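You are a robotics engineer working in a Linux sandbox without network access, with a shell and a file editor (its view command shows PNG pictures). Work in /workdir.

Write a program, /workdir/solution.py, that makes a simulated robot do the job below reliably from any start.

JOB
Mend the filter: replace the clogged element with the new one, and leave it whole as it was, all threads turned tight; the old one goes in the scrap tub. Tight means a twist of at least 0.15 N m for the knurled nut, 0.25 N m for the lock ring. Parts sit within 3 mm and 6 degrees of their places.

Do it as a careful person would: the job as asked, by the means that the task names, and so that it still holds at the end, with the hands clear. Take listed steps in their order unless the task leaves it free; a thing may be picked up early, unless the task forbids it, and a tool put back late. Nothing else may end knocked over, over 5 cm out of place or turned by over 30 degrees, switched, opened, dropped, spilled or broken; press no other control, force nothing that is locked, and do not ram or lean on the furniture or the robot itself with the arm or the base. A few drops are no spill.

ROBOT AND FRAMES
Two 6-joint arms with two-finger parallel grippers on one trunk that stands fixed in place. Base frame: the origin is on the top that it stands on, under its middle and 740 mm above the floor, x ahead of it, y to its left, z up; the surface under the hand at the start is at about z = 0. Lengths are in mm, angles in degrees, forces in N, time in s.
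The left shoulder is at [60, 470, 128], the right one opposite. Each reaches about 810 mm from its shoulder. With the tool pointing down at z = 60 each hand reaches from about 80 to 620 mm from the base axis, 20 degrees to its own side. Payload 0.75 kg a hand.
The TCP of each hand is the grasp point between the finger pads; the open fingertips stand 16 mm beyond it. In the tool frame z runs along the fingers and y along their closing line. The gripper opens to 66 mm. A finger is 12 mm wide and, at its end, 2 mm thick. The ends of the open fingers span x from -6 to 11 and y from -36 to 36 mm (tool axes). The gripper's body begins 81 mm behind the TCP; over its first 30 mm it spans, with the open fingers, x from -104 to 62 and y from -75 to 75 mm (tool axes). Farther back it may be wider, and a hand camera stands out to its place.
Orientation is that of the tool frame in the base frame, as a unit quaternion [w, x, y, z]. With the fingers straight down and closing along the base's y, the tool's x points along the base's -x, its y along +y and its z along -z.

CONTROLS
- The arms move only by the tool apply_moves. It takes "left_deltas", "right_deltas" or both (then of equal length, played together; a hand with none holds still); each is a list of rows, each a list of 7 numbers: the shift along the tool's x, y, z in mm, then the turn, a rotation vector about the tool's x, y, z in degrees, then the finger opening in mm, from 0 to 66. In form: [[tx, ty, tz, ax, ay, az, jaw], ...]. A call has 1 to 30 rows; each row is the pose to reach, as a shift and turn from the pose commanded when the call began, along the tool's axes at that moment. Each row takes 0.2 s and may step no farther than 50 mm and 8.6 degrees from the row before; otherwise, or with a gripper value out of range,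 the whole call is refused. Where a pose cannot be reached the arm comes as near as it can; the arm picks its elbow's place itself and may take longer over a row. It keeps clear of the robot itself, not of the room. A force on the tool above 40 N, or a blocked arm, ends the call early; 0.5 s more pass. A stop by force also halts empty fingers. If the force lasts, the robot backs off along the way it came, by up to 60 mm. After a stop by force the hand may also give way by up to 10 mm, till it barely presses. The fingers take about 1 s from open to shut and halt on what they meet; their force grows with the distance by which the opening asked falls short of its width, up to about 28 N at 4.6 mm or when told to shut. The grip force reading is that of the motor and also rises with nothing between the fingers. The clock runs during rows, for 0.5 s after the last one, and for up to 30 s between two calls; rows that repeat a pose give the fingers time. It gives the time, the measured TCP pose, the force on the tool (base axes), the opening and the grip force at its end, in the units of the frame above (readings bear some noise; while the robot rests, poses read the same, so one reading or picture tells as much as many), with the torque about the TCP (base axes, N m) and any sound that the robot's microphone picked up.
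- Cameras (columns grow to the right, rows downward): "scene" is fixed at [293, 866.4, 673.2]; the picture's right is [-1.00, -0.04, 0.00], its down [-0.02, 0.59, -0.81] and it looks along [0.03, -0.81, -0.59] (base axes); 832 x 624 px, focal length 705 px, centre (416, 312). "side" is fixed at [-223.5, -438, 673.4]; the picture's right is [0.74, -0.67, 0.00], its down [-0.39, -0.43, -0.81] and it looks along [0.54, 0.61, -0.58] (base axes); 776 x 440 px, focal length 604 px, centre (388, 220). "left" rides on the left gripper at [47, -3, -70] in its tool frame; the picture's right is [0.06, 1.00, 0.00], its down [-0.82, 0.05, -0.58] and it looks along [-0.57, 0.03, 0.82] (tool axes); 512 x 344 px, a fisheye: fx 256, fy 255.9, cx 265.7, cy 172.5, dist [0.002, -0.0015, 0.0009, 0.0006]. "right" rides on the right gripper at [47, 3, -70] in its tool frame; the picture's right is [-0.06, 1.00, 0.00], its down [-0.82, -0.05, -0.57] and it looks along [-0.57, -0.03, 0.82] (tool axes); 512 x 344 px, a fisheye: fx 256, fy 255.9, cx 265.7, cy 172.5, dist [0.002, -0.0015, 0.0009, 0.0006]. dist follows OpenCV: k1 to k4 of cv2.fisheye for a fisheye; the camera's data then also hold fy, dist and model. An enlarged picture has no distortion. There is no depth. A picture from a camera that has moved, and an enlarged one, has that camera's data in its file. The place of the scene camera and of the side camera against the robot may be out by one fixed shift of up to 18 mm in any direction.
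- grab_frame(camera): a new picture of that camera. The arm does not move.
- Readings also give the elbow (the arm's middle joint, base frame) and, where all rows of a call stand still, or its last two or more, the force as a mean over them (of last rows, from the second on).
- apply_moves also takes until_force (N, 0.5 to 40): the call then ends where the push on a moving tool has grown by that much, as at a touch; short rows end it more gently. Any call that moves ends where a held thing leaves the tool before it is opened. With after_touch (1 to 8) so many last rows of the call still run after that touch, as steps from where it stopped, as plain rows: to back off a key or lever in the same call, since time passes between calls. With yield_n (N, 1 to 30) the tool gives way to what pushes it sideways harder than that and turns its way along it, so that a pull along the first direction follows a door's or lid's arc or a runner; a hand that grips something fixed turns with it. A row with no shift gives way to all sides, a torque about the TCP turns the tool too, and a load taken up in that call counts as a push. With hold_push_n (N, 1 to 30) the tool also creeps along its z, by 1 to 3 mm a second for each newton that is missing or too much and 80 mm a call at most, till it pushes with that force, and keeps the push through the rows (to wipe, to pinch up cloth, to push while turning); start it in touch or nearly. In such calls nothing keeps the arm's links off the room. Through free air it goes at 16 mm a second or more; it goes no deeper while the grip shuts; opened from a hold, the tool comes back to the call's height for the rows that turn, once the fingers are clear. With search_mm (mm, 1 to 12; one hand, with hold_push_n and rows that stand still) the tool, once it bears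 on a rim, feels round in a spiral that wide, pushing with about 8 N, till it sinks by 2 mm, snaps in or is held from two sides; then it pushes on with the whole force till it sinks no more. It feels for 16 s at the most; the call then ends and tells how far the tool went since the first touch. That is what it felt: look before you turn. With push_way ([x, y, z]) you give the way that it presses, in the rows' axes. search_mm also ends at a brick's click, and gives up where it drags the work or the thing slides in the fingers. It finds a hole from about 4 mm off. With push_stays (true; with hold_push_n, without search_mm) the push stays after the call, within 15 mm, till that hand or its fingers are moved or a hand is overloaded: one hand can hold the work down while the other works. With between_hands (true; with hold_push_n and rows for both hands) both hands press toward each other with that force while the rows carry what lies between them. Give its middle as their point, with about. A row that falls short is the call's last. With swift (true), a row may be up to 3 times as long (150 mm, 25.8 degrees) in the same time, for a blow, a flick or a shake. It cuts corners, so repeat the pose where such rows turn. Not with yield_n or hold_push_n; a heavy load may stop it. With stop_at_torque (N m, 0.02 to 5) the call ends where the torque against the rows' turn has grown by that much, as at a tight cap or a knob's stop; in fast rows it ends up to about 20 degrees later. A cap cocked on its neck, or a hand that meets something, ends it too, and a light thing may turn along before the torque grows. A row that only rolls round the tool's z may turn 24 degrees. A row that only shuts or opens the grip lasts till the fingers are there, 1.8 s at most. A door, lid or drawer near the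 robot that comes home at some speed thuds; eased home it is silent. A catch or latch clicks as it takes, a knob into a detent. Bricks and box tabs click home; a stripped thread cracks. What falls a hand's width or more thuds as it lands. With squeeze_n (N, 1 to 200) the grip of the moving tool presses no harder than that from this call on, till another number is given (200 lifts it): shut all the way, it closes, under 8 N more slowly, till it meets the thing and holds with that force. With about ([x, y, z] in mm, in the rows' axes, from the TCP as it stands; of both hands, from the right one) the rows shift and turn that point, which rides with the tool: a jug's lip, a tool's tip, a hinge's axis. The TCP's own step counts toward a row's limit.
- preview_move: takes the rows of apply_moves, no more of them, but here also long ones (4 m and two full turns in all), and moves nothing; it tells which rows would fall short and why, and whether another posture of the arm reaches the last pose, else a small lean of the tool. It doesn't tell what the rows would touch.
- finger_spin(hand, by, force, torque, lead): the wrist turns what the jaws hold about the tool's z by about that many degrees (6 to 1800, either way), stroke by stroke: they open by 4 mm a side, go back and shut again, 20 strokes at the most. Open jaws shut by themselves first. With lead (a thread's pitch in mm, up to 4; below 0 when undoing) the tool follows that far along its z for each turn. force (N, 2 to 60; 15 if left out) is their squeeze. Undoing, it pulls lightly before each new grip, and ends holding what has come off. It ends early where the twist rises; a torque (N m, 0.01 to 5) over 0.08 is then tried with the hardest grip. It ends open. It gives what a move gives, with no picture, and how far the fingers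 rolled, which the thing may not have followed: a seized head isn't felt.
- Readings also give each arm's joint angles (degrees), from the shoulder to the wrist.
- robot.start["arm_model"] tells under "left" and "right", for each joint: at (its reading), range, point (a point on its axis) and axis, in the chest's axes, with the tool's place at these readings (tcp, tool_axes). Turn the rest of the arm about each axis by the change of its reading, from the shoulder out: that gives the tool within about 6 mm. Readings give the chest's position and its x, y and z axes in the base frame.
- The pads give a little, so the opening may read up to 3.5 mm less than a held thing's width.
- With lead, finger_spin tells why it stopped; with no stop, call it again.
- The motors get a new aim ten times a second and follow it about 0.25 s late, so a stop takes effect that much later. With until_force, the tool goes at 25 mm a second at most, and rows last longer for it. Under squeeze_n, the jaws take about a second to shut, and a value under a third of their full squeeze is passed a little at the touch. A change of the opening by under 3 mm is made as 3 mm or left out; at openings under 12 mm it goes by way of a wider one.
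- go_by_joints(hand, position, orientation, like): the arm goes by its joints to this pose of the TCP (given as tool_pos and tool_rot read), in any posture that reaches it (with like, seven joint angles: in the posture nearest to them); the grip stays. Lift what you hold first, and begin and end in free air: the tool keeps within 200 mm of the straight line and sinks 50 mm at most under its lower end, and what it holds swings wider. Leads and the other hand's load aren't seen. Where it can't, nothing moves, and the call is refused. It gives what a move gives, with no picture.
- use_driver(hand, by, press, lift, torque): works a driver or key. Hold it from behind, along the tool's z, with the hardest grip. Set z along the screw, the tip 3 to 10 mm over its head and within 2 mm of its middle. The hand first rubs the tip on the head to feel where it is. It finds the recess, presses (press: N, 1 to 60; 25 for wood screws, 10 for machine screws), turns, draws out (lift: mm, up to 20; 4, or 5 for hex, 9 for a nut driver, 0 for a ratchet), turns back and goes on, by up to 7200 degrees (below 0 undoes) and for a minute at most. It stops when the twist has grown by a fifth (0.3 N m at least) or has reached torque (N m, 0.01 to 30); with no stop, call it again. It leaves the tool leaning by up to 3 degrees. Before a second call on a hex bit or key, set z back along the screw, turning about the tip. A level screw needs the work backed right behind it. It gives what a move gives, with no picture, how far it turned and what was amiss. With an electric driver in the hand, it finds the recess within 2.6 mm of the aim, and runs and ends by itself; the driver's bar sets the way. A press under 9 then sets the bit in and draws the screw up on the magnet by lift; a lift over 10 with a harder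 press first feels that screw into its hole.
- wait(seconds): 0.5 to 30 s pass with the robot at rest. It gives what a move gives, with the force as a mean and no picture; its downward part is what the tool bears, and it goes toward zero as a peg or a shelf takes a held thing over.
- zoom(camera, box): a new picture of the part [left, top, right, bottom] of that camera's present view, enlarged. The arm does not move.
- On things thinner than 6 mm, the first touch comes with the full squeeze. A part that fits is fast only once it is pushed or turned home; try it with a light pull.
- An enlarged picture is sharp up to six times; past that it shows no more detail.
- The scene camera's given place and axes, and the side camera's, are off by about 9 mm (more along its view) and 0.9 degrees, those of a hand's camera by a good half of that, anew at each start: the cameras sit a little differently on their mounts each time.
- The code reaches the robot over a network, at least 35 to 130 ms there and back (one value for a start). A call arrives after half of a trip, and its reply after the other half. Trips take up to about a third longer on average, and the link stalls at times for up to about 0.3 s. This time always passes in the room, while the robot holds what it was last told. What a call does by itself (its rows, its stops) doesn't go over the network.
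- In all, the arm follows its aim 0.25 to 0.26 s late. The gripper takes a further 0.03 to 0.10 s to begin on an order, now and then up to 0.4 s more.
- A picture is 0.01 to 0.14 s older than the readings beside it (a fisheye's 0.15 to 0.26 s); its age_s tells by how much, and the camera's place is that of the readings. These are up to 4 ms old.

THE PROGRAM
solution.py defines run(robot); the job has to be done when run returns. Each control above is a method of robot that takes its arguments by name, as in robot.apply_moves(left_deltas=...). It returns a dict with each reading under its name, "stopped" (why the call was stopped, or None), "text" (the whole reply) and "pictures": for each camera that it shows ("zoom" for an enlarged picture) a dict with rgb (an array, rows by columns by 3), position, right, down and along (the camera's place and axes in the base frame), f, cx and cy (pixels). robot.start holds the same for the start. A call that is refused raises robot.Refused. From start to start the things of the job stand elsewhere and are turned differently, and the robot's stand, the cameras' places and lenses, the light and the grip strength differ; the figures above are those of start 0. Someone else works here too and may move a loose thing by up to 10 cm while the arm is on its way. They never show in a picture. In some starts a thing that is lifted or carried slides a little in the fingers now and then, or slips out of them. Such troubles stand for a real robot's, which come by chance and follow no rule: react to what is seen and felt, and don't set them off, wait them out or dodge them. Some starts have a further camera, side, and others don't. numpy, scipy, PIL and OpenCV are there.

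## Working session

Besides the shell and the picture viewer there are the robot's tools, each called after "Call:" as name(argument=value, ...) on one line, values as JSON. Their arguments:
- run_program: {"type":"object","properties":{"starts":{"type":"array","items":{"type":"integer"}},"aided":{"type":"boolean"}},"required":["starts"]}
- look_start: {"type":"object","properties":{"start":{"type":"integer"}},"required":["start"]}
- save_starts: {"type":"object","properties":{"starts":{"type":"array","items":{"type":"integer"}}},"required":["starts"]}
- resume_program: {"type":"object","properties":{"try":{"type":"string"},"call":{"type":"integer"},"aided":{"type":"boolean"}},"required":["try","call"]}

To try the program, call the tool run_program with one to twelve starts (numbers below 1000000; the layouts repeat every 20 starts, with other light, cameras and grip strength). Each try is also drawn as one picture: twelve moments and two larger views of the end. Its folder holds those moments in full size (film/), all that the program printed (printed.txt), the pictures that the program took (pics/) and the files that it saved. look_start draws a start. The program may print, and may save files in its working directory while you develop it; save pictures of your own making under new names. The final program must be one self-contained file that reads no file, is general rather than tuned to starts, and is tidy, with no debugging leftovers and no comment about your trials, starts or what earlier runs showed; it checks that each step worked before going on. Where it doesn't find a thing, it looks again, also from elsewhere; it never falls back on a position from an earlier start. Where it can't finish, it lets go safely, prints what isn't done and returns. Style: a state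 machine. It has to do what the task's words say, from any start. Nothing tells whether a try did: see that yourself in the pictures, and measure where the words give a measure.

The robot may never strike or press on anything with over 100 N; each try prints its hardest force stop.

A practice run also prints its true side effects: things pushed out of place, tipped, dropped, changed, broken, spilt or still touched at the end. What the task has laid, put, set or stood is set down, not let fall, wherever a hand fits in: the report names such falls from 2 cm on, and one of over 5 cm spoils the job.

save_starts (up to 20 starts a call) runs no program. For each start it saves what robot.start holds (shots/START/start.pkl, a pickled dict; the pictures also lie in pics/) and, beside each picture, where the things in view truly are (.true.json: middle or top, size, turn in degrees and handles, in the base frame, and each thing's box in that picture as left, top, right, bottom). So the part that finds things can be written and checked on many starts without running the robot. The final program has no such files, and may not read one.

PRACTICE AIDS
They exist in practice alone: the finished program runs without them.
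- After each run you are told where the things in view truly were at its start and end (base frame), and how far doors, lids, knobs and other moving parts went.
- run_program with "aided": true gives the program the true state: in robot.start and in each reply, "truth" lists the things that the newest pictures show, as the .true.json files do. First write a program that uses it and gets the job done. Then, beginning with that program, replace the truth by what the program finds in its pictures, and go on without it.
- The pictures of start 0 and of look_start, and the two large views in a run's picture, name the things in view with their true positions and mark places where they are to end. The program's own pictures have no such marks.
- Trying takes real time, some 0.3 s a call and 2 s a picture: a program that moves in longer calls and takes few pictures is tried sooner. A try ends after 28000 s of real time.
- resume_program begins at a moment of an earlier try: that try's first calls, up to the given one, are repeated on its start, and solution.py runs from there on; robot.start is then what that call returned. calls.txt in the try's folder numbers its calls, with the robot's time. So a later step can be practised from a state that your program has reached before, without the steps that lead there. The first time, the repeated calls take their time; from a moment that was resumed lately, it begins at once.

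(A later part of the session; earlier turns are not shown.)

```bash
cd /workdir && cat src/a_geom.py src/b_vision.py
```

```text
"""Replaces the clogged element of the air filter.

A state machine (Job) takes the filter apart, swaps the element and builds the filter up again. The hand cameras
first measure the arms' own errors on the filter; after that all poses are true ones, in mm and degrees.
"""
import heapq
import re
from collections import Counter, namedtuple
from contextlib import suppress
from itertools import product

import cv2
import numpy as np

UP = np.array([0., 0., 1.])
UPRIGHT = np.eye(3)
DOWN = np.diag([-1., 1., -1.])      # the tool with its fingers straight down
OPEN = 66.
HARDEST = 200       # a squeeze that sets the grip no limit

Pose = namedtuple('Pose', 'p R')


class Setback(Exception):
    """A step did not work."""


# ---------------------------------------------------------------- geometry

def turn(vec):
    """Rotation matrix of a rotation vector in degrees."""
    return cv2.Rodrigues(np.radians(np.asarray(vec, float)))[0]


def turn_of(R):
    """Rotation vector, in degrees, of a rotation matrix."""
    w = np.array([R[2, 1] - R[1, 2], R[0, 2] - R[2, 0], R[1, 0] - R[0, 1]]) / 2
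    s, c = np.linalg.norm(w), (np.trace(R) - 1) / 2
    if s < 1e-6 and c < 0:
        return np.degrees(cv2.Rodrigues(R)[0].ravel())
    return np.degrees(w * np.arctan2(s, c) / max(s, 1e-12))


def from_quat(q):
    w, *v = np.array(q, float) / np.linalg.norm(q)
    s = np.linalg.norm(v)
    return turn(np.array(v) * np.degrees(2 * np.arctan2(s, w)) / max(s, 1e-12))


def to_quat(R):
    v = np.radians(turn_of(R))
    a = np.linalg.norm(v)
    return [float(np.cos(a / 2)), *map(float, v * np.sin(a / 2) / max(a, 1e-12))]


def nearest_rotation(M):
    U, _, V = np.linalg.svd(M)
    return U @ V


def facing(yaw, tilt=0., roll=0.):
    """Tool orientation with the fingers down, raised by tilt toward the heading yaw, and rolled about themselves."""
    return turn([0, 0, yaw]) @ turn([0, -tilt, 0]) @ turn([0, 0, roll]) @ DOWN


def heading(v):
    return float(np.degrees(np.arctan2(v[1], v[0])))


def along(yaw):
    return np.array([np.cos(np.radians(yaw)), np.sin(np.radians(yaw)), 0.])


def wrap(angle):
    return (angle + 180) % 360 - 180


def unit(v):
    return v / (np.linalg.norm(v, axis=-1, keepdims=True) + 1e-12)


def at(xy, z):
    return np.array([xy[0], xy[1], z], float)


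def flat(v):
    """Horizontal length."""
    return np.hypot(v[..., 0], v[..., 1])


def standing(p):
    return Pose(p, UPRIGHT)


def stands(pose):
    return pose.R[2, 2] > 0.7


def around(count):
    """Horizontal unit vectors, evenly spread."""
    angles = np.arange(count) * 2 * np.pi / count
    return np.c_[np.cos(angles), np.sin(angles), np.zeros(count)]


def table_grid(step):
    x, y = np.mgrid[-90:800:step, -600:800:step]
    return np.dstack([x, y, 0 * x]).astype(float)


def solve(residual, x, sigma, soft=None, centre=None, rounds=4):
    """Gauss-Newton fit with a prior of width sigma; residuals beyond soft count ever less.

    Returns the fit and its information matrix."""
    x, sigma = np.array(x, float), np.asarray(sigma, float)
    centre = np.zeros(len(x)) if centre is None else centre
    steps = np.diag(np.minimum(sigma, 1) * 0.01)
    for _ in range(rounds):
        r = residual(x)
        J = np.array([(residual(x + d) - r) / d.sum() for d in steps]).T
        w = np.ones(len(r)) if soft is None else 1 / (1 + (r / soft) ** 2)
        H = J.T @ (J * w[:, None]) + np.diag(sigma ** -2.)
        x = x - np.linalg.solve(H, J.T @ (w * r) + (x - centre) / sigma ** 2)
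    return x, H


class Chain:
    """Kinematics of one arm, from the model that the robot gives."""

    def __init__(self, model, chest):
        self.live = [k for k, a in enumerate(model['axis']) if any(a)]
        self.home = np.array(model['at'])[self.live]
        self.range = np.array(model['range'])[self.live]
        self.points = np.array(model['point'])[self.live] + chest
        self.axes = unit(np.array(model['axis'])[self.live])
        self.tcp = np.array(model['tcp']) + chest
        self.tool = nearest_rotation(np.array(model['tool_axes']).T)
        self.shoulder = self.points[1]

    def frames(self, q):
        R, t, points, axes = np.eye(3), np.zeros(3), [], []
        for point, axis, angle in zip(self.points, self.axes, q - self.home):
            points.append(R @ point + t)
            axes.append(R @ axis)
            Q = turn(axis * angle)
            t, R = t + R @ (point - Q @ point), R @ Q
        return R @ self.tcp + t, R @ self.tool, np.array(points), np.array(axes)

    def pose(self, q):
        return Pose(*self.frames(q)[:2])

    def joints(self, p, R, q):
        """Joint angles near q for the pose, or None if there are none."""
        for _ in range(40):
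            p1, R1, points, axes = self.frames(q)
            e = np.r_[p - p1, 3 * turn_of(R @ R1.T)]
            if np.abs(e).max() < 0.005:
                return q
            J = np.r_[np.radians(np.cross(axes, p1 - points)).T, 3 * axes.T]
            dq = np.linalg.solve(J.T @ J + 1e-3 * np.eye(6), J.T @ e)
            q = q + dq * min(1, 20 / np.abs(dq).max())
        return None

    def weight(self, q):
        """Rough gravity torque on each joint, in N m."""
        p, R, P, A = self.frames(q)
        masses = ((0.8, 0.3 * P[1] + 0.7 * P[2], 2), (0.8, (P[2] + P[4]) / 2, 3), (0.9, p - R @ [15, 0, 105], 6))
        torque = np.zeros(6)
        for mass, c, n in masses:
            d = (c - P[:n]) * mass * 9.81e-3
            torque[:n] += d[:, 0] * A[:n, 1] - d[:, 1] * A[:n, 0]
        return torque


# ---------------------------------------------------------------- pictures

# Colours as tests on log red/green (u), log blue/green (v) and log brightness (w), each against the table's, and on
# hue and chroma, the angle and the distance from white. Glare marks the pixels whose red is cut off.
Tones = namedtuple('Tones', 'u v w hue chroma glare')
COLOURS = {
    'table': lambda t: (np.hypot(t.u, t.v) < 0.13) & (t.w > -0.8),
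    'black': lambda t: t.w < -0.75,
    'dim': lambda t: t.w < -0.4,
    'white': lambda t: (t.chroma < 0.14) & (t.w > -0.45),
    'blue': lambda t: (t.v > 0.25) & (t.u < 0.15),
    'deep blue': lambda t: (t.v > 0.53) & (t.u < 0.15),
    'orange': lambda t: (t.chroma > 0.2) & (t.hue < -28) & (t.hue > -68 - 14 * t.glare),
    'brass': lambda t: (t.chroma > 0.25) & (t.hue < -68) & (t.hue > -115),
    'red': lambda t: (t.chroma > 0.36) & (np.abs(t.hue) < 18),
    'brown': lambda t: (t.u > 0.31) & (t.u < 0.66) & (np.abs(t.v) < 0.2) & (t.w < 0) | (t.w < -0.75) & (t.u > 0.1),
}


class Camera:
    """Projection of one picture."""

    def __init__(self, picture):
        self.f = picture['f']
        self.centre = np.array([picture['cx'], picture['cy']]) - 0.5
        self.size = np.array(picture['rgb'].shape[1::-1])
        self.fisheye = picture.get('model') == 'fisheye'
        self.p = np.array(picture['position'], float)
        self.R = nearest_rotation(np.array([picture['right'], picture['down'], picture['along']]).T)

    def project(self, points):
        d = (points - self.p) @ self.R
        if self.fisheye:
            r = np.hypot(d[..., :1], d[..., 1:2]) + 1e-9
            return self.centre + self.f * d[..., :2] / r * np.arctan2(r, d[..., 2:])
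        return self.centre + self.f * d[..., :2] / np.maximum(d[..., 2:], 1)

    def shows(self, pixels, margin=0):
        return ((pixels >= margin) & (pixels <= self.size - 1 - margin)).all(-1)


class View(Camera):
    """A picture with its colours classed."""

    def __init__(self, picture):
        super().__init__(picture)
        self.image = picture['rgb'].astype(np.float32)
        log = np.log(cv2.GaussianBlur(self.image, (0, 0), 0.8) + 8)
        tones = np.dstack([log[..., 0] - log[..., 1], log[..., 2] - log[..., 1], log[..., 1]])
        green = (tones[..., 0] < -0.12) & (np.abs(tones[..., 1] + 0.15) < 0.25) & (tones[..., 2] > 3.7)
        u, v, w = (tones - (np.median(tones[green], axis=0) if green.sum() > 50 else [-0.3, -0.2, 4.7])).transpose(2, 0, 1)
        self.tones = Tones(u, v, w, np.degrees(np.arctan2(v - 0.1, u - 0.24)), np.hypot(v - 0.1, u - 0.24), self.image[..., 0] > 245)
        self.masks = {}

    def mask(self, name):
        """Pixels of a colour, as 'blue' or 'not blue'."""
        if name not in self.masks:
            if name.startswith('not '):
                self.masks[name] = 1 - self.mask(name[4:])
            else:
                self.masks[name] = COLOURS[name](self.tones).astype(np.float32)
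        return self.masks[name]

    @staticmethod
    def sample(image, pixels):
        xy = pixels.reshape(-1, 2).astype(np.float32)
        rows = np.resize(xy, (len(xy) // 1000 + 1, 1000, 2))
        values = cv2.remap(image, rows, None, cv2.INTER_LINEAR, borderMode=cv2.BORDER_CONSTANT)
        return values.reshape(-1, *image.shape[2:])[:len(xy)].reshape(*pixels.shape[:-1], *image.shape[2:])

    def colour_at(self, name, points):
        return self.sample(self.mask(name), self.project(points))

    def edges(self, pixels, normals, inside, outside, reach):
        """Shifts along the normals to the edge between two colours, and where there is one."""
        steps = np.arange(-reach - 6, reach + 6.01, 0.5)
        lines = pixels[:, None] + normals[:, None] * steps[:, None]
        k = np.arange(12, len(steps) - 12)
        a, b = (np.cumsum(self.sample(self.mask(c), lines), 1) for c in (inside, outside))
        fits = np.minimum(a[:, k - 3] - a[:, k - 9], b[:, k + 9] - b[:, k + 3]) > 3.6
        rgb = self.sample(self.image, lines)
        contrast = np.linalg.norm(rgb[:, k + 2] - rgb[:, k - 2], axis=2)
        best = k[np.argmax(fits * (contrast + 20) * (1 - 0.3 * np.abs(steps[k]) / reach), 1)]
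        profile = rgb[np.arange(len(best))[:, None], best[:, None] + np.arange(-7, 8)]
        inner = profile[:, :4].mean(1, keepdims=True)
        jump = profile[:, -4:].mean(1, keepdims=True) - inner
        share = ((profile[:, 3:12] - inner) * jump).sum(2) / ((jump ** 2).sum(2) + 1e-6)
        shifts = steps[best] + (4.5 - np.clip(share, 0, 1).sum(1)) / 2
        return shifts, fits.any(1) & self.shows(pixels + normals * shifts[:, None], 6)


# ---------------------------------------------------------------- outlines

class Edge:
    """Points along an outline, with tangents, outward directions and the colours on its two sides."""

    def __init__(self, points, tangents, outward, inside, outside):
        self.points = points
        self.tangents, self.outward = (np.broadcast_to(v, points.shape) for v in (tangents, outward))
        self.inside, self.outside = inside, outside

    def where(self, keep):
        return Edge(self.points[keep], self.tangents[keep], self.outward[keep], self.inside, self.outside)


def line(a, b, outward, count, inside, outside):
    a, b = np.array(a, float), np.array(b, float)
    points = a + (b - a) * (np.arange(count)[:, None] + 0.5) / count
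    return Edge(points, unit(b - a), np.array(outward, float), inside, outside)


def circle(radius, z, inside, outside, count=72):
    out = around(count)
    return Edge(radius * out + z * UP, np.cross(UP, out), out, inside, outside)


def facing_eye(edge, eye):
    return ((eye - edge.points) * edge.outward).sum(1) > 0


def cylinder(eye, radius, foot, top, inside, outside):
    """Silhouette of a cylinder about the z axis, seen from eye: its top rim, its foot's rim and its two sides."""
    upper, lower = circle(radius, top, inside, outside), circle(radius, foot, inside, outside)
    edges = [upper.where(facing_eye(upper, eye) != (eye[2] > top)), lower.where(facing_eye(lower, eye) != (eye[2] < foot))]
    if flat(eye) > 1.1 * radius:
        for side in (1, -1):
            out = along(heading(eye) + side * np.degrees(np.arccos(radius / flat(eye))))
            count = int(np.clip((top - foot) / 2, 3, 24))
            edges.append(line(at(radius * out, foot), at(radius * out, top), out, count, inside, outside))
    return edges


def finger_outline(gap):
    """Silhouette of the two fingertips, in the tool frame."""
    edges = []
    for side in (1, -1):
        y = side * gap / 2
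        edges += [line([7.2, y, 16], [-1, y, 16], [0, -side, 0], 12, 'black', 'not black'),
                  line([8.5, y + side * 0.1, 15], [13.1, y + side * 2, 0.3], [1, 0, 0], 12, 'black', 'not black'),
                  line([-2.1, y, 15], [-6, y, -8], [0, -side, 0], 16, 'black', 'not black')]
    return edges


class Fit:
    """Pose of an outline fitted to a view. Shifts count along the frame's axes, turns about its pivot."""

    def __init__(self, view, outline, start, sigma, doubt, frame=UPRIGHT, pivot=0.):
        """Sigma bounds the three shifts and the three turns; edges are sought within doubt mm at first."""
        self.view, self.frame, self.start = view, frame, start
        self.pivot = pivot * start.R[:, 2]
        self.x = np.zeros(6)
        scale = view.f / np.linalg.norm(start.p + self.pivot - view.p)
        widest = max(doubt * scale, 5)
        for reach in np.geomspace(widest, 4, int(np.log2(widest)) + 1).round():
            points, pixels, normals = self.measure(outline, reach)
            noise = max(0.5, reach / 6)
            self.x, self.information = solve(
                lambda x: ((self.pixels(points, x) - pixels) * normals).sum(1) / noise, self.x, sigma, soft=1, rounds=3)
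        self.misses = np.abs(((self.pixels(points, self.x) - pixels) * normals).sum(1))
        self.count = int((self.misses < max(1.5, 0.3 * scale)).sum())
        self.share = self.count / max(self.tried, 1)
        self.p, self.R = self.pose(self.x)

    def pose(self, x):
        p, R = self.start
        Q = turn(self.frame @ x[3:])
        return Pose(p + self.frame @ x[:3] + self.pivot - Q @ self.pivot, Q @ R)

    def pixels(self, points, x):
        p, R = self.pose(x)
        return self.view.project(p + points @ R.T)

    def measure(self, outline, reach):
        p, R = self.pose(self.x)
        found, self.tried = [(np.zeros((0, 3)), np.zeros((0, 2)), np.zeros((0, 2)))], 0
        for edge in outline(R.T @ (self.view.p - p)):
            edge = edge.where(self.view.shows(self.pixels(edge.points, self.x), 6))
            if not len(edge.points):
                continue
            pixels = self.pixels(edge.points, self.x)
            normals = unit(self.pixels(edge.points + 0.1 * edge.tangents, self.x) - pixels)[:, ::-1] * [1, -1]
            outward = self.pixels(edge.points + 0.1 * edge.outward, self.x) - pixels
            normals *= np.sign((normals * outward).sum(1))[:, None]
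            shifts, seen = self.view.edges(pixels, normals, edge.inside, edge.outside, reach)
            found.append((edge.points[seen], (pixels + normals * shifts[:, None])[seen], normals[seen]))
            self.tried += len(pixels)
        return map(np.concatenate, zip(*found))
```

```bash
cd /workdir && cat src/c_things.py
```

```text
# ---------------------------------------------------------------- things

DISC = np.array([[x, y, 0] for x, y in product(np.linspace(-1, 1, 41), repeat=2) if x * x + y * y <= 1])


class Thing:
    """Something to be found in pictures. Its frame has its origin in the middle of its foot, and z up.

    Its marks are groups of points that show a certain colour from most sides."""

    rests, lying = [standing(np.zeros(3))], []      # the ways it can stand and lie on the table
    doubt, sigma = 6, [6, 6, .4, .01, .01, .01]

    def corners(self, pose, margin=0.):
        rim = (self.radius + margin) * around(8)
        return pose.p + np.vstack([rim, rim + self.height * UP]) @ pose.R.T

    def middle(self, pose):
        return pose.p + self.height / 2 * pose.R[:, 2]

    def columns(self, pose):
        """The room it takes, as upright cylinders: x, y, radius and top."""
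        if stands(pose):
            return [[*pose.p[:2], self.radius, self.height]]
        return [[*(pose.p + share * self.height * pose.R[:, 2])[:2], self.radius, 2 * self.radius] for share in (0.2, 0.5, 0.8)]

    def missing(self, view, pose):
        """Whether the view shows bare table where it should be."""
        return view.colour_at('table', pose.p + self.marks[0][0] @ pose.R.T).mean() > 0.6

    def likeness(self, view, p, R):
        """How well the marks agree with a view, from 0 to 1, for one place or for many."""
        return np.prod([view.colour_at(colour, p[..., None, :] + points @ R.T).mean(-1) for points, colour in self.marks], axis=0)

    def guesses(self, view, spots, rests):
        """The likeliest poses in a view, on one of the spots."""
        ranked, (points, colour) = [], self.marks[0]
        for p, R in rests:
            near = spots[view.colour_at(colour, spots[:, None] + p + points[:len(points) // 2:3] @ R.T).max(1) > 0.5] + p
            scores = self.likeness(view, near, R)
            for _ in range(3):
                if len(near) and scores.max() > 0.1:
                    beside = flat(near - near[scores.argmax()]) < self.radius
                    ranked.append((scores.max(), Pose(near[beside & (scores > 0.95 * scores.max())].mean(0), R)))
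                    scores[beside] = 0
        return [pose for _, pose in sorted(ranked, key=lambda entry: -entry[0])[:4 + len(rests) // 4]]

    def fit(self, view, pose):
        return Fit(view, self.outline, pose, self.sigma if stands(pose) else [*self.sigma[:5], 12], self.doubt, pivot=self.height / 2)


class Filter(Thing):
    """The whole filter, known by its blue base plate and by the lid of its guard."""

    name, radius, height = 'filter', 84, 176
    rests = [Pose(np.zeros(3), turn([0, 0, yaw])) for yaw in range(-90, 90, 10)]
    doubt, sigma = 20, [20, 20, 20, 4, 4, 6]
    marks = [(18 * around(12) + 167 * UP, 'orange'),
             (np.array([[s * x, r * y, z] for x, y, z in ((46, 50, 10), (25, 52, 10), (8, 64, 5), (8, 77, 5))
                        for s, r in product((1, -1), repeat=2)]), 'blue'),
             (np.array([[s * x, r * y, 0] for x, y in ((30, 74), (68, 0), (68, 40)) for s, r in product((1, -1), repeat=2)]), 'table')]

    def corners(self, pose, margin=0.):
        points = [[s * x, r * y, z] for x, y, z in ((55, 60, 0), (11, 83, 0), (22, 22, 170)) for s, r in product((1, -1), repeat=2)]
        return pose.p + (points + margin * np.sign(points) * [1, 1, 0]) @ pose.R.T

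    def columns(self, pose):
        """The room of its base: head, ports, side blocks, tabs and plate."""
        quarter = ((0, 0, 45, 55), (0, 0, 30, 75), (0, 48, 14, 50), (36, 0, 15, 35), (36, 20, 15, 35), (0, 70, 14, 10),
                   (44, 49, 13, 10), (42, 25, 14, 10), (42, 0, 14, 10), (20, 47, 14, 10))
        whole = {(s * x, r * y, radius, top) for x, y, radius, top in quarter for s, r in product((1, -1), repeat=2)}
        return [[*(pose.p + pose.R @ [x, y, 0])[:2], radius, top] for x, y, radius, top in whole]

    def plate(self, eye):
        """Silhouette of the base plate and of its two tabs."""
        edges = []

        def face(a, b, out, height, count):
            z = 0 if (eye[:2] - a) @ out > 0 else height
            edge = line(at(a, z), at(b, z), at(out, 0), count, 'blue', 'table')
            sight = np.abs(edge.points[:, None] + unit(eye - edge.points)[:, None] * np.arange(5, 200, 5)[:, None])
            hidden = (sight < [48, 32, 33]).all(2) | (sight < [32, 32, 53]).all(2) | (sight < [24, 24, 170]).all(2)
            edges.append(edge.where(~hidden.any(1)))

        (x, y, z), (tab_x, tab_y, tab_z) = (54.3, 59.2, 9.9), (11.25, 81.4, 4.7)
        for s in (1, -1):
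            face([s * x, 3 - y], [s * x, y - 3], [s, 0], z, 30)
            face([2 - tab_x, s * tab_y], [tab_x - 2, s * tab_y], [0, s], tab_z, 8)
            for r in (1, -1):
                face([r * (tab_x + 3), s * y], [r * (x - 3), s * y], [0, s], z, 12)
                face([r * tab_x, s * (y + 3)], [r * tab_x, s * (tab_y - 2)], [r, 0], tab_z, 6)
        return edges

    def outline(self, eye):
        rim, hole = circle(25.9, 167.35, 'orange', 'not orange', 90), circle(10.85, 167.35, 'not orange', 'orange', 40)
        return self.plate(eye) + [rim.where(~facing_eye(rim, eye)), hole.where(facing_eye(hole, eye))]


class Tub(Thing):
    name, radius, height, floor = 'scrap tub', 88, 45, 4
    rests = [Pose(np.zeros(3), turn([0, 0, yaw])) for yaw in range(0, 90, 15)]
    doubt, sigma = 12, [10, 10, .01, .01, .01, 10]
    square = around(16) / np.abs(around(16)).max(1, keepdims=True)
    marks = [(np.vstack([55 * square + 45 * UP, 55 * square]), 'red'), (np.vstack([75 * square + 45 * UP, 75 * square]), 'table')]

    def corners(self, pose, margin=0.):
        rim = (65 + margin) * self.square[2::4]
        return pose.p + np.vstack([rim, rim + self.height * UP]) @ pose.R.T

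    def is_empty(self, view, pose):
        return view.colour_at('red', pose.p + 52 * DISC + 15 * UP).mean() > 0.97

    def missing(self, view, pose):
        return view.colour_at('table', pose.p + 42 * self.square @ pose.R.T + self.floor * UP).mean() > 0.1

    def outline(self, eye):
        faces = [(65 * out, 50 * np.cross(UP, out), out, 0.5 if eye @ out > 65 else 45) for out in around(4)]
        return [line(at(middle - half, z), at(middle + half, z), out, 20, 'red', 'table') for middle, half, out, z in faces]

    def columns(self, pose):
        wall = 61 * around(48) / np.abs(around(48)).max(1, keepdims=True)
        return [[x, y, 5, self.height] for x, y, _ in pose.p + wall @ pose.R.T]


class Part(Thing):
    """A round part of the filter."""

    reversible = True       # whether it is the same either way up
    droop = 0               # by how many degrees its top points down when it lies

    def __init__(self, name, colour, radius, height, seat, hold, tilts, squeeze, pad=3.):
        self.name, self.colour, self.radius, self.height = name, colour, radius, height
        self.seat = seat        # height of its foot in the whole filter
        self.hold = hold        # height above its foot at which the pads take it
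        self.pad = np.array([pad, 0, 10])       # the point between the pads, in the tool frame, that takes its axis
        self.tilts, self.squeeze = tilts, squeeze
        self.width = 2 * radius
        inner, outer = 0.65 * radius * around(8), (radius + 5) * around(12)
        self.marks = [(np.vstack([inner + (height - 2) * UP, inner + 2 * UP]), colour),
                      (np.vstack([outer + (height + 3) * UP, outer - 3 * UP]), 'table')]
        self.lying = [Pose(radius * UP - height / 2 * along(yaw), turn([0, 0, yaw]) @ turn([0, 90 + self.droop, 0]))
                      for yaw in range(0, 180 if self.reversible else 360, 15)]

    def either_way(self, pose):
        """The poses that it may be taken to have."""
        if stands(pose) or not self.reversible:
            return [pose]
        return [pose, Pose(pose.p + self.height * pose.R[:, 2], turn([0, 0, 180]) @ pose.R)]

    def outline(self, eye, outside='table'):
        return cylinder(eye, self.radius, 0.4, self.height - 0.4, self.colour, outside)

    def free_outline(self, eye):
        """The outline against any background, with the part off the table."""
        return self.outline(eye, 'not ' + self.colour)


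class Guard(Part):
    """The guard has windows, all but the band under its lid."""

    reversible = False

    def __init__(self, *args):
        super().__init__(*args)
        self.marks += [(20 * around(12) + z * UP, 'orange') for z in (68, 76, 84)]

    def outline(self, eye, outside='table'):
        edges, hole = cylinder(eye, self.radius, 0, self.height, 'orange', outside), circle(10.85, self.height, 'not orange', 'orange', 40)
        return edges[:2] + [hole.where(facing_eye(hole, eye))] if eye[2] - self.height > flat(eye) / 2 else edges


class Bowl(Part):
    """The bowl is clear: what shows is its brass drain, and the lock ring round its foot."""

    HANG = 9.       # how far the ring hangs below the foot of the lifted bowl
    reversible, droop = False, 5

    def __init__(self, *args):
        super().__init__(*args)
        self.width = 44
        self.marks = [(np.vstack([[0, 0, 106], 3.5 * around(6) + 104 * UP]), 'brass'),
                      (np.vstack([26.5 * around(16) + z * UP for z in (8, 19)]), 'dim'), (36 * around(12), 'table')]

    def outline(self, eye, outside='table', hang=0.):
        drain = cylinder(eye, 7, 100, 105.5, 'brass', 'not brass') + cylinder(eye, 3.7, 105.5, 111.7, 'brass', 'not brass')[:1]
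        return drain + cylinder(eye, 29.3, -hang, 18.5 - hang, 'dim', outside)[1:]

    def free_outline(self, eye):
        return self.outline(eye, 'table', self.HANG)


FILTER, TUB = Filter(), Tub()
GUARD = Guard('bowl guard', 'orange', 25.9, 92.2, 75.15, 73, (12, 25), 28)
BOWL = Bowl('bowl', 'brass', 29.5, 112, 64, 78, (12, 25), 20)
NUT = Part('knurled nut', 'brass', 12.2, 13, 139, 8.5, (0,), 20, pad=0.5)
BAFFLE = Part('baffle disc', 'deep blue', 17.5, 12, 127, 7.5, (0, 15, 30), 20)
SEAL = Part('end seal', 'red', 13.5, 9, 118, 7.5, (0, 15, 30), 18)
OLD = Part('clogged element', 'brown', 14.05, 36, 82, 20, (0, 15, 30, 45), 20)
NEW = Part('new element', 'white', 14.05, 36, 82, 20, (0, 15, 30, 45), 20)
RING = namedtuple('Ring', 'width hold swings')(59, 65.5, (22, 112))


class Thread:
    """How far a screwed part stands from its seat."""

    def __init__(self, pitch, turns):
        self.pitch, self.travel = pitch, 360 * turns
        self.backed = 0.        # in degrees
        self.tight = True

    @property
    def rise(self):
        return self.pitch * np.clip(self.backed, 0, self.travel + 90) / 360


class Bench:
    """What stands where."""

    CELL = 15.

    def __init__(self):
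        self.cells, self.spots = table_grid(self.CELL), table_grid(4.).reshape(-1, 3)
        self.bare = np.zeros(self.cells.shape[:2], bool)
        self.clutter = np.zeros((0, 4))
        self.filter, self.plinths = None, []
        self.stack = [OLD, SEAL, BAFFLE, NUT, BOWL, GUARD]      # the parts on the filter, from below
        self.places = {}                                        # the poses of the things on the table

    def record(self, view):
        """Notes where the view shows bare table. The rest counts as clutter, the higher the wider it is."""
        near = flat(self.cells - view.p) < 2 * view.p[2]
        self.bare |= near & (view.colour_at('table', self.cells[:, :, None] + 4 * around(4)).min(2) > 0.5)
        for thing, pose in [(FILTER, self.filter), *self.places.items()]:
            self.bare |= flat(self.cells - pose.p) < thing.radius + 12
        depth = cv2.distanceTransform((~self.bare).astype(np.uint8), cv2.DIST_L2, 3) * self.CELL
        rim = (depth > 0) & (depth < 130)
        self.clutter = np.c_[self.cells[rim][:, :2], np.full(rim.sum(), 8.), np.minimum(10 + 2.5 * depth[rim], 270)]

    def known_columns(self, but=None):
        x, y, _ = self.filter.p
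        columns = [[x, y, 30, 177] if BOWL in self.stack else [x, y, 18, 152], *self.plinths, *FILTER.columns(self.filter)]
        return np.array(columns + [c for thing, pose in self.places.items() if thing is not but for c in thing.columns(pose)])

    def columns(self, but=None):
        return np.vstack([self.known_columns(but), self.clutter])

    def hides(self, eye, point, thing):
        """Whether another known thing stands at a point or before it."""
        sight, columns = point + (eye - point) * np.linspace(0, 1, 80)[:, None], self.known_columns(thing)
        return bool(((flat(sight[:, None, :2] - columns[:, :2]) < columns[:, 2]) & (sight[:, 2:] < columns[:, 3])).any())

    def locate(self, view, thing, near=None, within=0.):
        """The best fit of a thing in a view, anywhere or near a pose; None if the view does not show it."""
        if near is None:
            spots = self.spots[(flat(self.spots - view.p) < 3 * view.p[2]) & view.shows(view.project(self.spots), -0.3 * view.f)]
            guesses = thing.guesses(view, spots, thing.rests + thing.lying)
        else:
            plane = view.R if thing is FILTER else UPRIGHT      # the filter is fixed: what is in doubt is the camera's aim
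            guesses = thing.guesses(view, near.p + within * DISC @ plane.T, [Pose(np.zeros(3), near.R)])
        fits = [thing.fit(view, pose) for pose in guesses]
        fits = [fit for fit in fits if fit.count > 25 and fit.share > (0.45 if stands(fit) else 0.59) and self.may_be(thing, fit)]
        return max(fits, key=lambda fit: fit.count * (0.3 + thing.likeness(view, fit.p, fit.R)), default=None)

    def may_be(self, thing, fit):
        """Whether a fit can be the thing: not on or behind another one, and if it lies, on bare table."""
        middle = thing.middle(fit)
        if not stands(fit) and not self.bare[flat(self.cells - middle) < thing.radius + 25].mean() > 0.55:
            return False
        return thing is FILTER or not self.hides(fit.view.p, at(middle, thing.corners(fit)[:, 2].max()), thing)


def lowest(balls):
    return (balls[:, 2] - balls[:, 3]).min()


def clearance(balls, columns):
    """The least distance between balls (x, y, z, radius) and upright columns (x, y, radius, top)."""
    near = columns[((columns[:, :2] > balls[:, :2].min(0) - 110) & (columns[:, :2] < balls[:, :2].max(0) + 110)).all(1)]
    beside, above = flat(balls[:, None, :2] - near[:, :2]) - near[:, 2], balls[:, 2:3] - near[:, 3]
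    distance = np.where((beside > 0) & (above > 0), np.hypot(beside, above), np.maximum(beside, above))
    return float((distance - balls[:, 3:]).min(initial=100))
```

```bash
cd /workdir && cat src/d_arm.py
```

```text
# ---------------------------------------------------------------- arms

Load = namedtuple('Load', 'part foot tilt')     # a held part, its foot in the tool frame, the tool's tilt that keeps it upright


class Arm:
    """One arm with its camera. Poses are true ones: the readings, corrected by what the camera has measured."""

    SAG = np.array([0, .15, .14, .8, .1, 0])               # degrees a joint gives per N m
    STICK = np.array([.35, .17, .3, .2, .36, .35])         # degrees a joint lags by its friction
    STICK_UNDER_LOAD = np.array([0, .074, .07, 0, 0, 0])   # and more per N m
    BODY = np.array([[x, y, -81, 0] for x in np.linspace(-104, 62, 8) for y in np.linspace(-75, 75, 7)]
                    + [[x, y, -111, 0] for x in (-104, -20, 62) for y in (-75, 0, 75)] + [[52, 0, -72, 20], [0, 0, -145, 55]])

    def __init__(self, robot, side, bench):
        self.robot, self.side, self.bench = robot, side, bench
        self.chain = Chain(robot.start['arm_model'][side], robot.start['chest position'])
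        self.offset, self.bias, self.heard = np.zeros(6), np.zeros(6), set()
        bench.plinths.append([*self.chain.shoulder[:2], 62, 175])
        self.take(robot.start)
        self.lens = Camera(robot.start['pictures'][side])
        self.given_mount = self.mount = Pose(self.R.T @ (self.lens.p - self.p), self.R.T @ self.lens.R)
        self.jaw, self.load = OPEN, None
        self.accept()

    # -- readings

    def take(self, reply):
        def reading(name):
            return reply[f'{self.side}_{name}']

        rough = np.array(reading('joint angles'))[self.chain.live]
        fine = self.chain.joints(np.array(reading('tool_pos')), from_quat(reading('tool_rot')), rough)
        self.q = rough if fine is None else fine
        self.gap, self.force, self.moment = reading('finger_gap'), np.array(reading('ft_force')), np.array(reading('moment'))
        self.heard.update(word for sounds in re.findall('heard:(.*)', reply['text']) for word in re.findall(r'\w+', sounds))
        return reply

    def pose(self, q):
        return self.chain.pose(q + self.offset)

    @property
    def p(self):
        return self.pose(self.q).p

    @property
    def R(self):
        return self.pose(self.q).R

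    @property
    def goal(self):
        return self.pose(self.aim)

    @property
    def foot(self):
        """Where the foot of the held part is."""
        return self.p + self.R @ self.load.foot

    @property
    def miss(self):
        return self.p - self.goal.p

    def twist(self, centre):
        """The torque on the tool about an upright axis."""
        return self.moment[2] + np.cross(self.p - centre, self.force)[2] / 1000

    def bearing(self, p):
        """The heading from the shoulder to a point."""
        return heading(p - self.chain.shoulder)

    def command(self, q):
        """The pose to ask for, so that the joints come to read q."""
        return self.chain.pose(q - self.SAG * self.chain.weight(q) + self.bias)

    def accept(self):
        """Takes the present posture as the aim, after a call that has ended somewhere of its own."""
        self.aim, self.asked, self.exact = self.q, self.command(self.q), False

    def resync(self):
        """In free air, makes the robot's commanded pose known again."""
        if not self.exact:
            like = np.zeros(7)
            like[self.chain.live] = self.aim
            self.asked = p, R = self.command(self.aim)
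            self.take(self.robot.go_by_joints(hand=self.side, position=p.tolist(), orientation=to_quat(R), like=like.tolist()))
            self.exact = True

    # -- planning

    def posture(self, p, R, near=None, margin=4):
        """Joint readings for a true pose, or None if it is out of reach or the wrist is nearly straight there."""
        if near is None:
            reach = self.bearing(p) - self.bearing(self.chain.tcp)
            near = np.array([self.chain.home[0] + wrap(reach) * self.chain.axes[0][2], 15, 55, 0, 90, 0])
            near[5] = turn_of(R @ self.chain.pose(near).R.T) @ self.chain.frames(near)[3][5]
        q = self.chain.joints(p, R, near + self.offset)
        if q is None:
            return None
        q = wrap(q - self.offset)
        low, high = self.chain.range.T
        return q if ((q > low + margin) & (q < high - margin)).all() and min(q[2], q[4]) > 3 * margin + 6 else None

    def along_poses(self, q, poses):
        """The postures that lead on from q through the poses, or None."""
        postures = []
        for p, R in poses:
            q = self.posture(p, R, q, margin=1)
            if q is None:
                return None
            postures.append(q)
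        return postures

    def line(self, q, end, step=25.):
        """The postures along a straight line from q to end, about step mm apart, or None."""
        p0, p1 = self.pose(q).p, self.pose(end).p
        count = int(max(np.linalg.norm(p1 - p0) / step, np.abs(end - q).max() / 6)) + 1
        shares = np.arange(1, count + 1) / count
        if step > 10 and count > 2:
            shares = np.arange(1, count + 3) / (count + 2)
            shares -= 0.1 * np.sin(2 * np.pi * shares)
        postures = self.along_poses(q, [(p0 + (p1 - p0) * s, self.pose(q + (end - q) * s).R) for s in shares])
        return postures if postures and np.abs(postures[-1] - end).max() < 1 else None

    def balls(self, q, gap, load=None):
        """The fingers, the hand, the forearm and the load as balls: x, y, z and radius."""
        p, R, origins, _ = self.chain.frames(q + self.offset)
        tool = [[3 + s * (6 + 0.1 * back), r * (gap / 2 + 3 + 0.4 * back), 16 - back, 0]
                for back in (0, 12, 25, 40, 58, 78) for s, r in product((1, -1), repeat=2)]
        if load:
            corners = load.part.corners(Pose(load.foot, facing(0, load.tilt).T))
            tool += np.c_[corners, np.zeros(len(corners))].tolist()
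        balls = np.vstack([tool, self.BODY])
        balls[:, :3] = p + balls[:, :3] @ R.T
        return np.vstack([balls, [[*(origins[4] + (origins[2] - origins[4]) * s), 42] for s in (0, 0.15, 0.3, 0.45)]])

    def route(self, end):
        """Postures that lead to the posture end in a few straight lines, clear of all things."""
        columns, start = self.bench.columns(), self.aim
        gap = self.gap if self.load else max(self.gap, self.jaw)

        def room(q):
            balls = self.balls(q, gap, self.load)
            return min(clearance(balls, columns), lowest(balls))

        ends = [(self.pose(q), room(q)) for q in (start, end)]

        def is_clear(q):
            needed = min(20, *(own + 0.2 * np.linalg.norm(self.pose(q).p - pose.p) for pose, own in ends))
            return room(q) > needed - 4

        nodes, highest = [start, end], max(pose.p[2] for pose, _ in ends)
        for (p, R), _ in ends:
            yaw = self.bearing(p)
            shifts = [0 * UP] + [-reach * along(yaw + angle) for reach, angle in ((50, 0), (120, 0), (110, 50), (110, -50), (220, 25), (220, -25))]
            stops = [at(p + shift, z) for z in (p[2] + 25, 110, 200, 280, highest + 15) if z > p[2] + 10 for shift in shifts]
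            nodes += [q for q in (self.posture(stop, R) for stop in stops) if q is not None and is_clear(q)]
        points = [self.pose(q).p for q in nodes]

        queue, reached = [(0., 0., 0, 0)], {}
        while queue and 1 not in reached:
            _, length, node, parent = heapq.heappop(queue)
            if node in reached:
                continue
            stretch = self.line(nodes[parent], nodes[node]) if node else []
            if stretch is not None and all(map(is_clear, stretch)):
                reached[node] = reached.get(parent, []) + stretch
                for other, point in enumerate(points):
                    total = length + np.linalg.norm(point - points[node]) + 40
                    heapq.heappush(queue, (total + np.linalg.norm(points[1] - point) + 40 * (other != 1), total, other, node))
        return reached.get(1)

    # -- motion

    def friction(self):
        return self.STICK + self.STICK_UNDER_LOAD * np.abs(self.chain.weight(self.aim))

    def apply(self, rows, **options):
        return self.take(self.robot.apply_moves(**{f'{self.side}_deltas': rows}, **options))['stopped']

    def play(self, postures, **options):
        """Runs through the postures, one row each or more."""
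        poses = [self.asked]
        for q in postures:
            (p0, R0), (p, R) = poses[-1], self.command(q)
            spin = turn_of(R0.T @ R)
            count = int(max(np.linalg.norm(p - p0) / 48, np.linalg.norm(spin) / 8.4)) + 1
            poses += [Pose(p0 + (p - p0) * k / count, R0 @ turn(spin * k / count)) for k in range(1, count + 1)]
        for first in range(1, len(poses), 30):
            (p0, R0), part = self.asked, poses[first:first + 30]
            rows = [[*map(float, R0.T @ (p - p0)), *map(float, turn_of(R0.T @ R)), float(self.jaw)] for p, R in part]
            stopped = self.apply(rows, **options)
            self.asked = part[-1]
            (p, R), (p1, R1) = self.asked, self.command(self.q)
            if stopped or np.linalg.norm(p - p1) > 40 or np.linalg.norm(turn_of(R.T @ R1)) > 9:
                self.accept()
                raise Setback(stopped or f'the {self.side} arm fell short')

    def follow(self, postures, **options):
        """Moves through the postures; each joint is led by as much as its friction holds it back."""
        if postures is None:
            raise Setback(f'the {self.side} arm finds no way')
        led, lead, friction = [], np.zeros(6), self.friction()
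        for before, q in zip([self.aim] + postures, postures):
            lead = np.clip(lead + (q - before) / 0.1, -1, 1)
            led.append(q + lead * friction)
        self.aim = postures[-1]
        self.play(led + [led[-1], self.aim], **options)

    def move(self, p, R=None, step=25., **options):
        """Moves in a straight line, by about step mm a row."""
        end = self.posture(p, self.goal.R, self.aim, margin=1) if R is None else self.posture(p, R, margin=2)
        self.follow(None if end is None else self.line(self.aim, end, step), **options)

    def travel(self, p, R):
        """Moves to a pose by a way that is clear of all things."""
        end = self.posture(p, R)
        self.follow(None if end is None else self.route(end))

    def carry(self, foot, step=25.):
        """Moves the foot of the held part in a straight line to a point."""
        self.move(foot - self.goal.R @ self.load.foot, step=step)

    def back_off(self):
        """Rises straight up from whatever is near, or draws back along the fingers if they lie low."""
        p, R = self.goal
        for way in (-R[:, 2], UP) if flat(R[:, 2]) > 0.6 and not self.load else (UP, -R[:, 2]):
            for distance in range(0, 140, 10):
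                q = self.posture(p + distance * way, R, self.aim, margin=1)
                if q is not None and clearance(self.balls(q, self.gap, self.load), self.bench.columns()) > 12:
                    return self.follow(self.line(self.aim, q, 8))

    def roll(self, angle, step=23., **options):
        """Rolls the wrist; with the fingers down, an angle above 0 turns anticlockwise as seen from above."""
        count = int(abs(angle) / step) + 1
        rows = [[0., 0., 0., 0., 0., float(-angle * min(k / count, 1)), float(self.jaw)] for k in range(1, count + 2)]
        stopped = self.apply(rows, **options)
        if stopped:
            self.accept()
            raise Setback(stopped)
        self.asked = Pose(self.asked.p, self.asked.R @ turn([0, 0, -angle]))
        self.aim = self.aim - np.eye(6)[5] * angle * np.sign(self.chain.axes[5] @ self.chain.tool[:, 2])

    def settle(self, across=0.6, height=1.0, point=np.zeros(3)):
        """In free air, nudges the joints through their friction till a point of the tool is at its goal."""
        for _ in range(10):
            (p, R, origins, axes), (goal_p, goal_R) = self.chain.frames(self.q + self.offset), self.goal
            miss, error = goal_p + goal_R @ point - p - R @ point, self.aim - self.q
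            if flat(miss) < across and abs(miss[2]) < height and np.abs(error[3:]).max() < 0.6:
                break
            J = np.radians(np.cross(axes, p + R @ point - origins)).T
            error[3:] *= np.abs(error[3:]) > 0.4
            error[:3] = np.linalg.solve(J[:, :3].T @ J[:, :3] + np.eye(3), J[:, :3].T @ (miss - J[:, 3:] @ error[3:]))
            error = np.clip(error * (np.abs(error) > 0.04), -1.5, 1.5)
            self.bias = np.clip(self.bias + 0.25 * error, -1, 1)
            self.play([self.aim + np.sign(error) * 1.2 * self.friction() + error, self.aim])

    def set_jaw(self, gap, **options):
        """Opens or shuts the fingers and waits till they rest."""
        self.jaw = min(gap, OPEN)
        for _ in range(4):
            before = self.gap
            self.play([self.aim] * 3, **options)
            if abs(self.gap - before) < 0.3 or abs(self.gap - self.jaw) < 0.5:
                break

    # -- camera

    def camera_pose(self, q):
        p, R = self.pose(q)
        return Pose(p + R @ self.mount.p, R @ self.mount.R)

    def look(self, points=None):
        """An enlarged picture of the points, or the whole view."""
        self.take(self.robot.wait(seconds=0.5))
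        self.lens.p, self.lens.R = self.camera_pose(self.q)
        if points is None:
            view = View(self.robot.grab_frame(camera=self.side)['pictures'][self.side])
        else:
            pixels = self.lens.project(points)
            low = np.clip(pixels.min(0) - 10, 0, self.lens.size - 60)
            high = np.clip(pixels.max(0) + 10, low + 60, self.lens.size)
            view = View(self.robot.zoom(camera=self.side, box=[*map(float, low), *map(float, high)])['pictures']['zoom'])
        view.p, view.R = self.camera_pose(self.q)
        return view


class Calibration:
    """Finds the errors of an arm's joint readings and of its camera's mount from sightings of a landmark and of the fingers."""

    def __init__(self, arm, thing, guess, doubt):
        self.arm, self.thing, self.guess = arm, thing, guess
        self.spread = np.array([3, 1.5, 1.5, 4, 2, 4, 3, 3, 6, .7, .7, .7, doubt, doubt, 4])
        self.errors, self.sightings = np.zeros(15), []
        arm.offset, arm.mount = np.zeros(6), arm.given_mount

    def landmark(self, errors=None):
        x = self.errors if errors is None else errors
        return Pose(at(self.guess.p[:2] + x[12:14], 0), turn([0, 0, heading(self.guess.R[:, 0]) + x[14]]))

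    def mount(self, errors):
        return Pose(self.arm.given_mount.p + errors[6:9], turn(errors[9:12]) @ self.arm.given_mount.R)

    def residual(self, errors):
        rows, mount = [], self.mount(errors)
        for q, seen, height, weight, of_fingers in self.sightings:
            p, R = self.arm.chain.pose(q + errors[:6])
            origin, axes = (p, R) if of_fingers else self.landmark(errors)
            rows.append(weight @ np.r_[p + R @ (mount.p + mount.R @ seen.p) - origin - height * axes[:, 2],
                                       turn_of(R @ mount.R @ seen.R @ axes.T)])
        return np.concatenate(rows)

    def note(self, fit, of_fingers=False):
        """Adds a sighting from the present posture and corrects the arm."""
        arm, view = self.arm, fit.view
        slack = [.15] * 3 + [1] * 3 if of_fingers else [.5] * 3 + [.12] * 3
        weight = np.linalg.inv(np.linalg.cholesky(2 * np.linalg.inv(fit.information) + np.diag(slack) ** 2))
        height = np.linalg.norm(fit.pivot)
        seen = Pose(view.R.T @ (fit.p + height * fit.R[:, 2] - view.p), view.R.T @ fit.R)
        self.sightings.append((arm.q, seen, height, weight, of_fingers))
        self.errors = solve(self.residual, self.errors, self.spread, soft=3 if len(self.sightings) > 3 else None)[0]
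        arm.offset, arm.mount = self.errors[:6], self.mount(self.errors)

    def sight_fingers(self):
        arm = self.arm
        view = arm.look(arm.p + np.array([[14, 44, 0], [14, -44, 0], [8, 0, 27], [-8, 42, -8], [-8, -42, -8]]) @ arm.R.T)
        fit = Fit(view, lambda eye: finger_outline(arm.gap), Pose(arm.p, arm.R), [4, 4, 7, .3, .3, .3], 9)
        if fit.count < 35:
            raise Setback(f'the {arm.side} camera does not show its fingers')
        self.note(fit, of_fingers=True)

    def sight(self, pose=None, outline=None):
        """Sights the landmark, near a rough pose or where the sightings so far put it."""
        sigma, doubt = ([20, 20, 20, 4, 4, 6], 14) if pose else ([3, 3, 3, .6, .6, .6], 6)
        pose = pose or self.landmark()
        view = self.arm.look(self.thing.corners(pose, doubt + 3))
        fit = Fit(view, outline or self.thing.outline, pose, sigma, doubt, pivot=0.85 * self.thing.height)
        if fit.count > 40 and fit.share > 0.4:
            self.note(fit)

    def check(self, count):
        if len(self.sightings) < count or np.percentile(np.abs(self.residual(self.errors)), 85) > 4:
            raise Setback(f'the sightings of the {self.thing.name} do not agree')
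```

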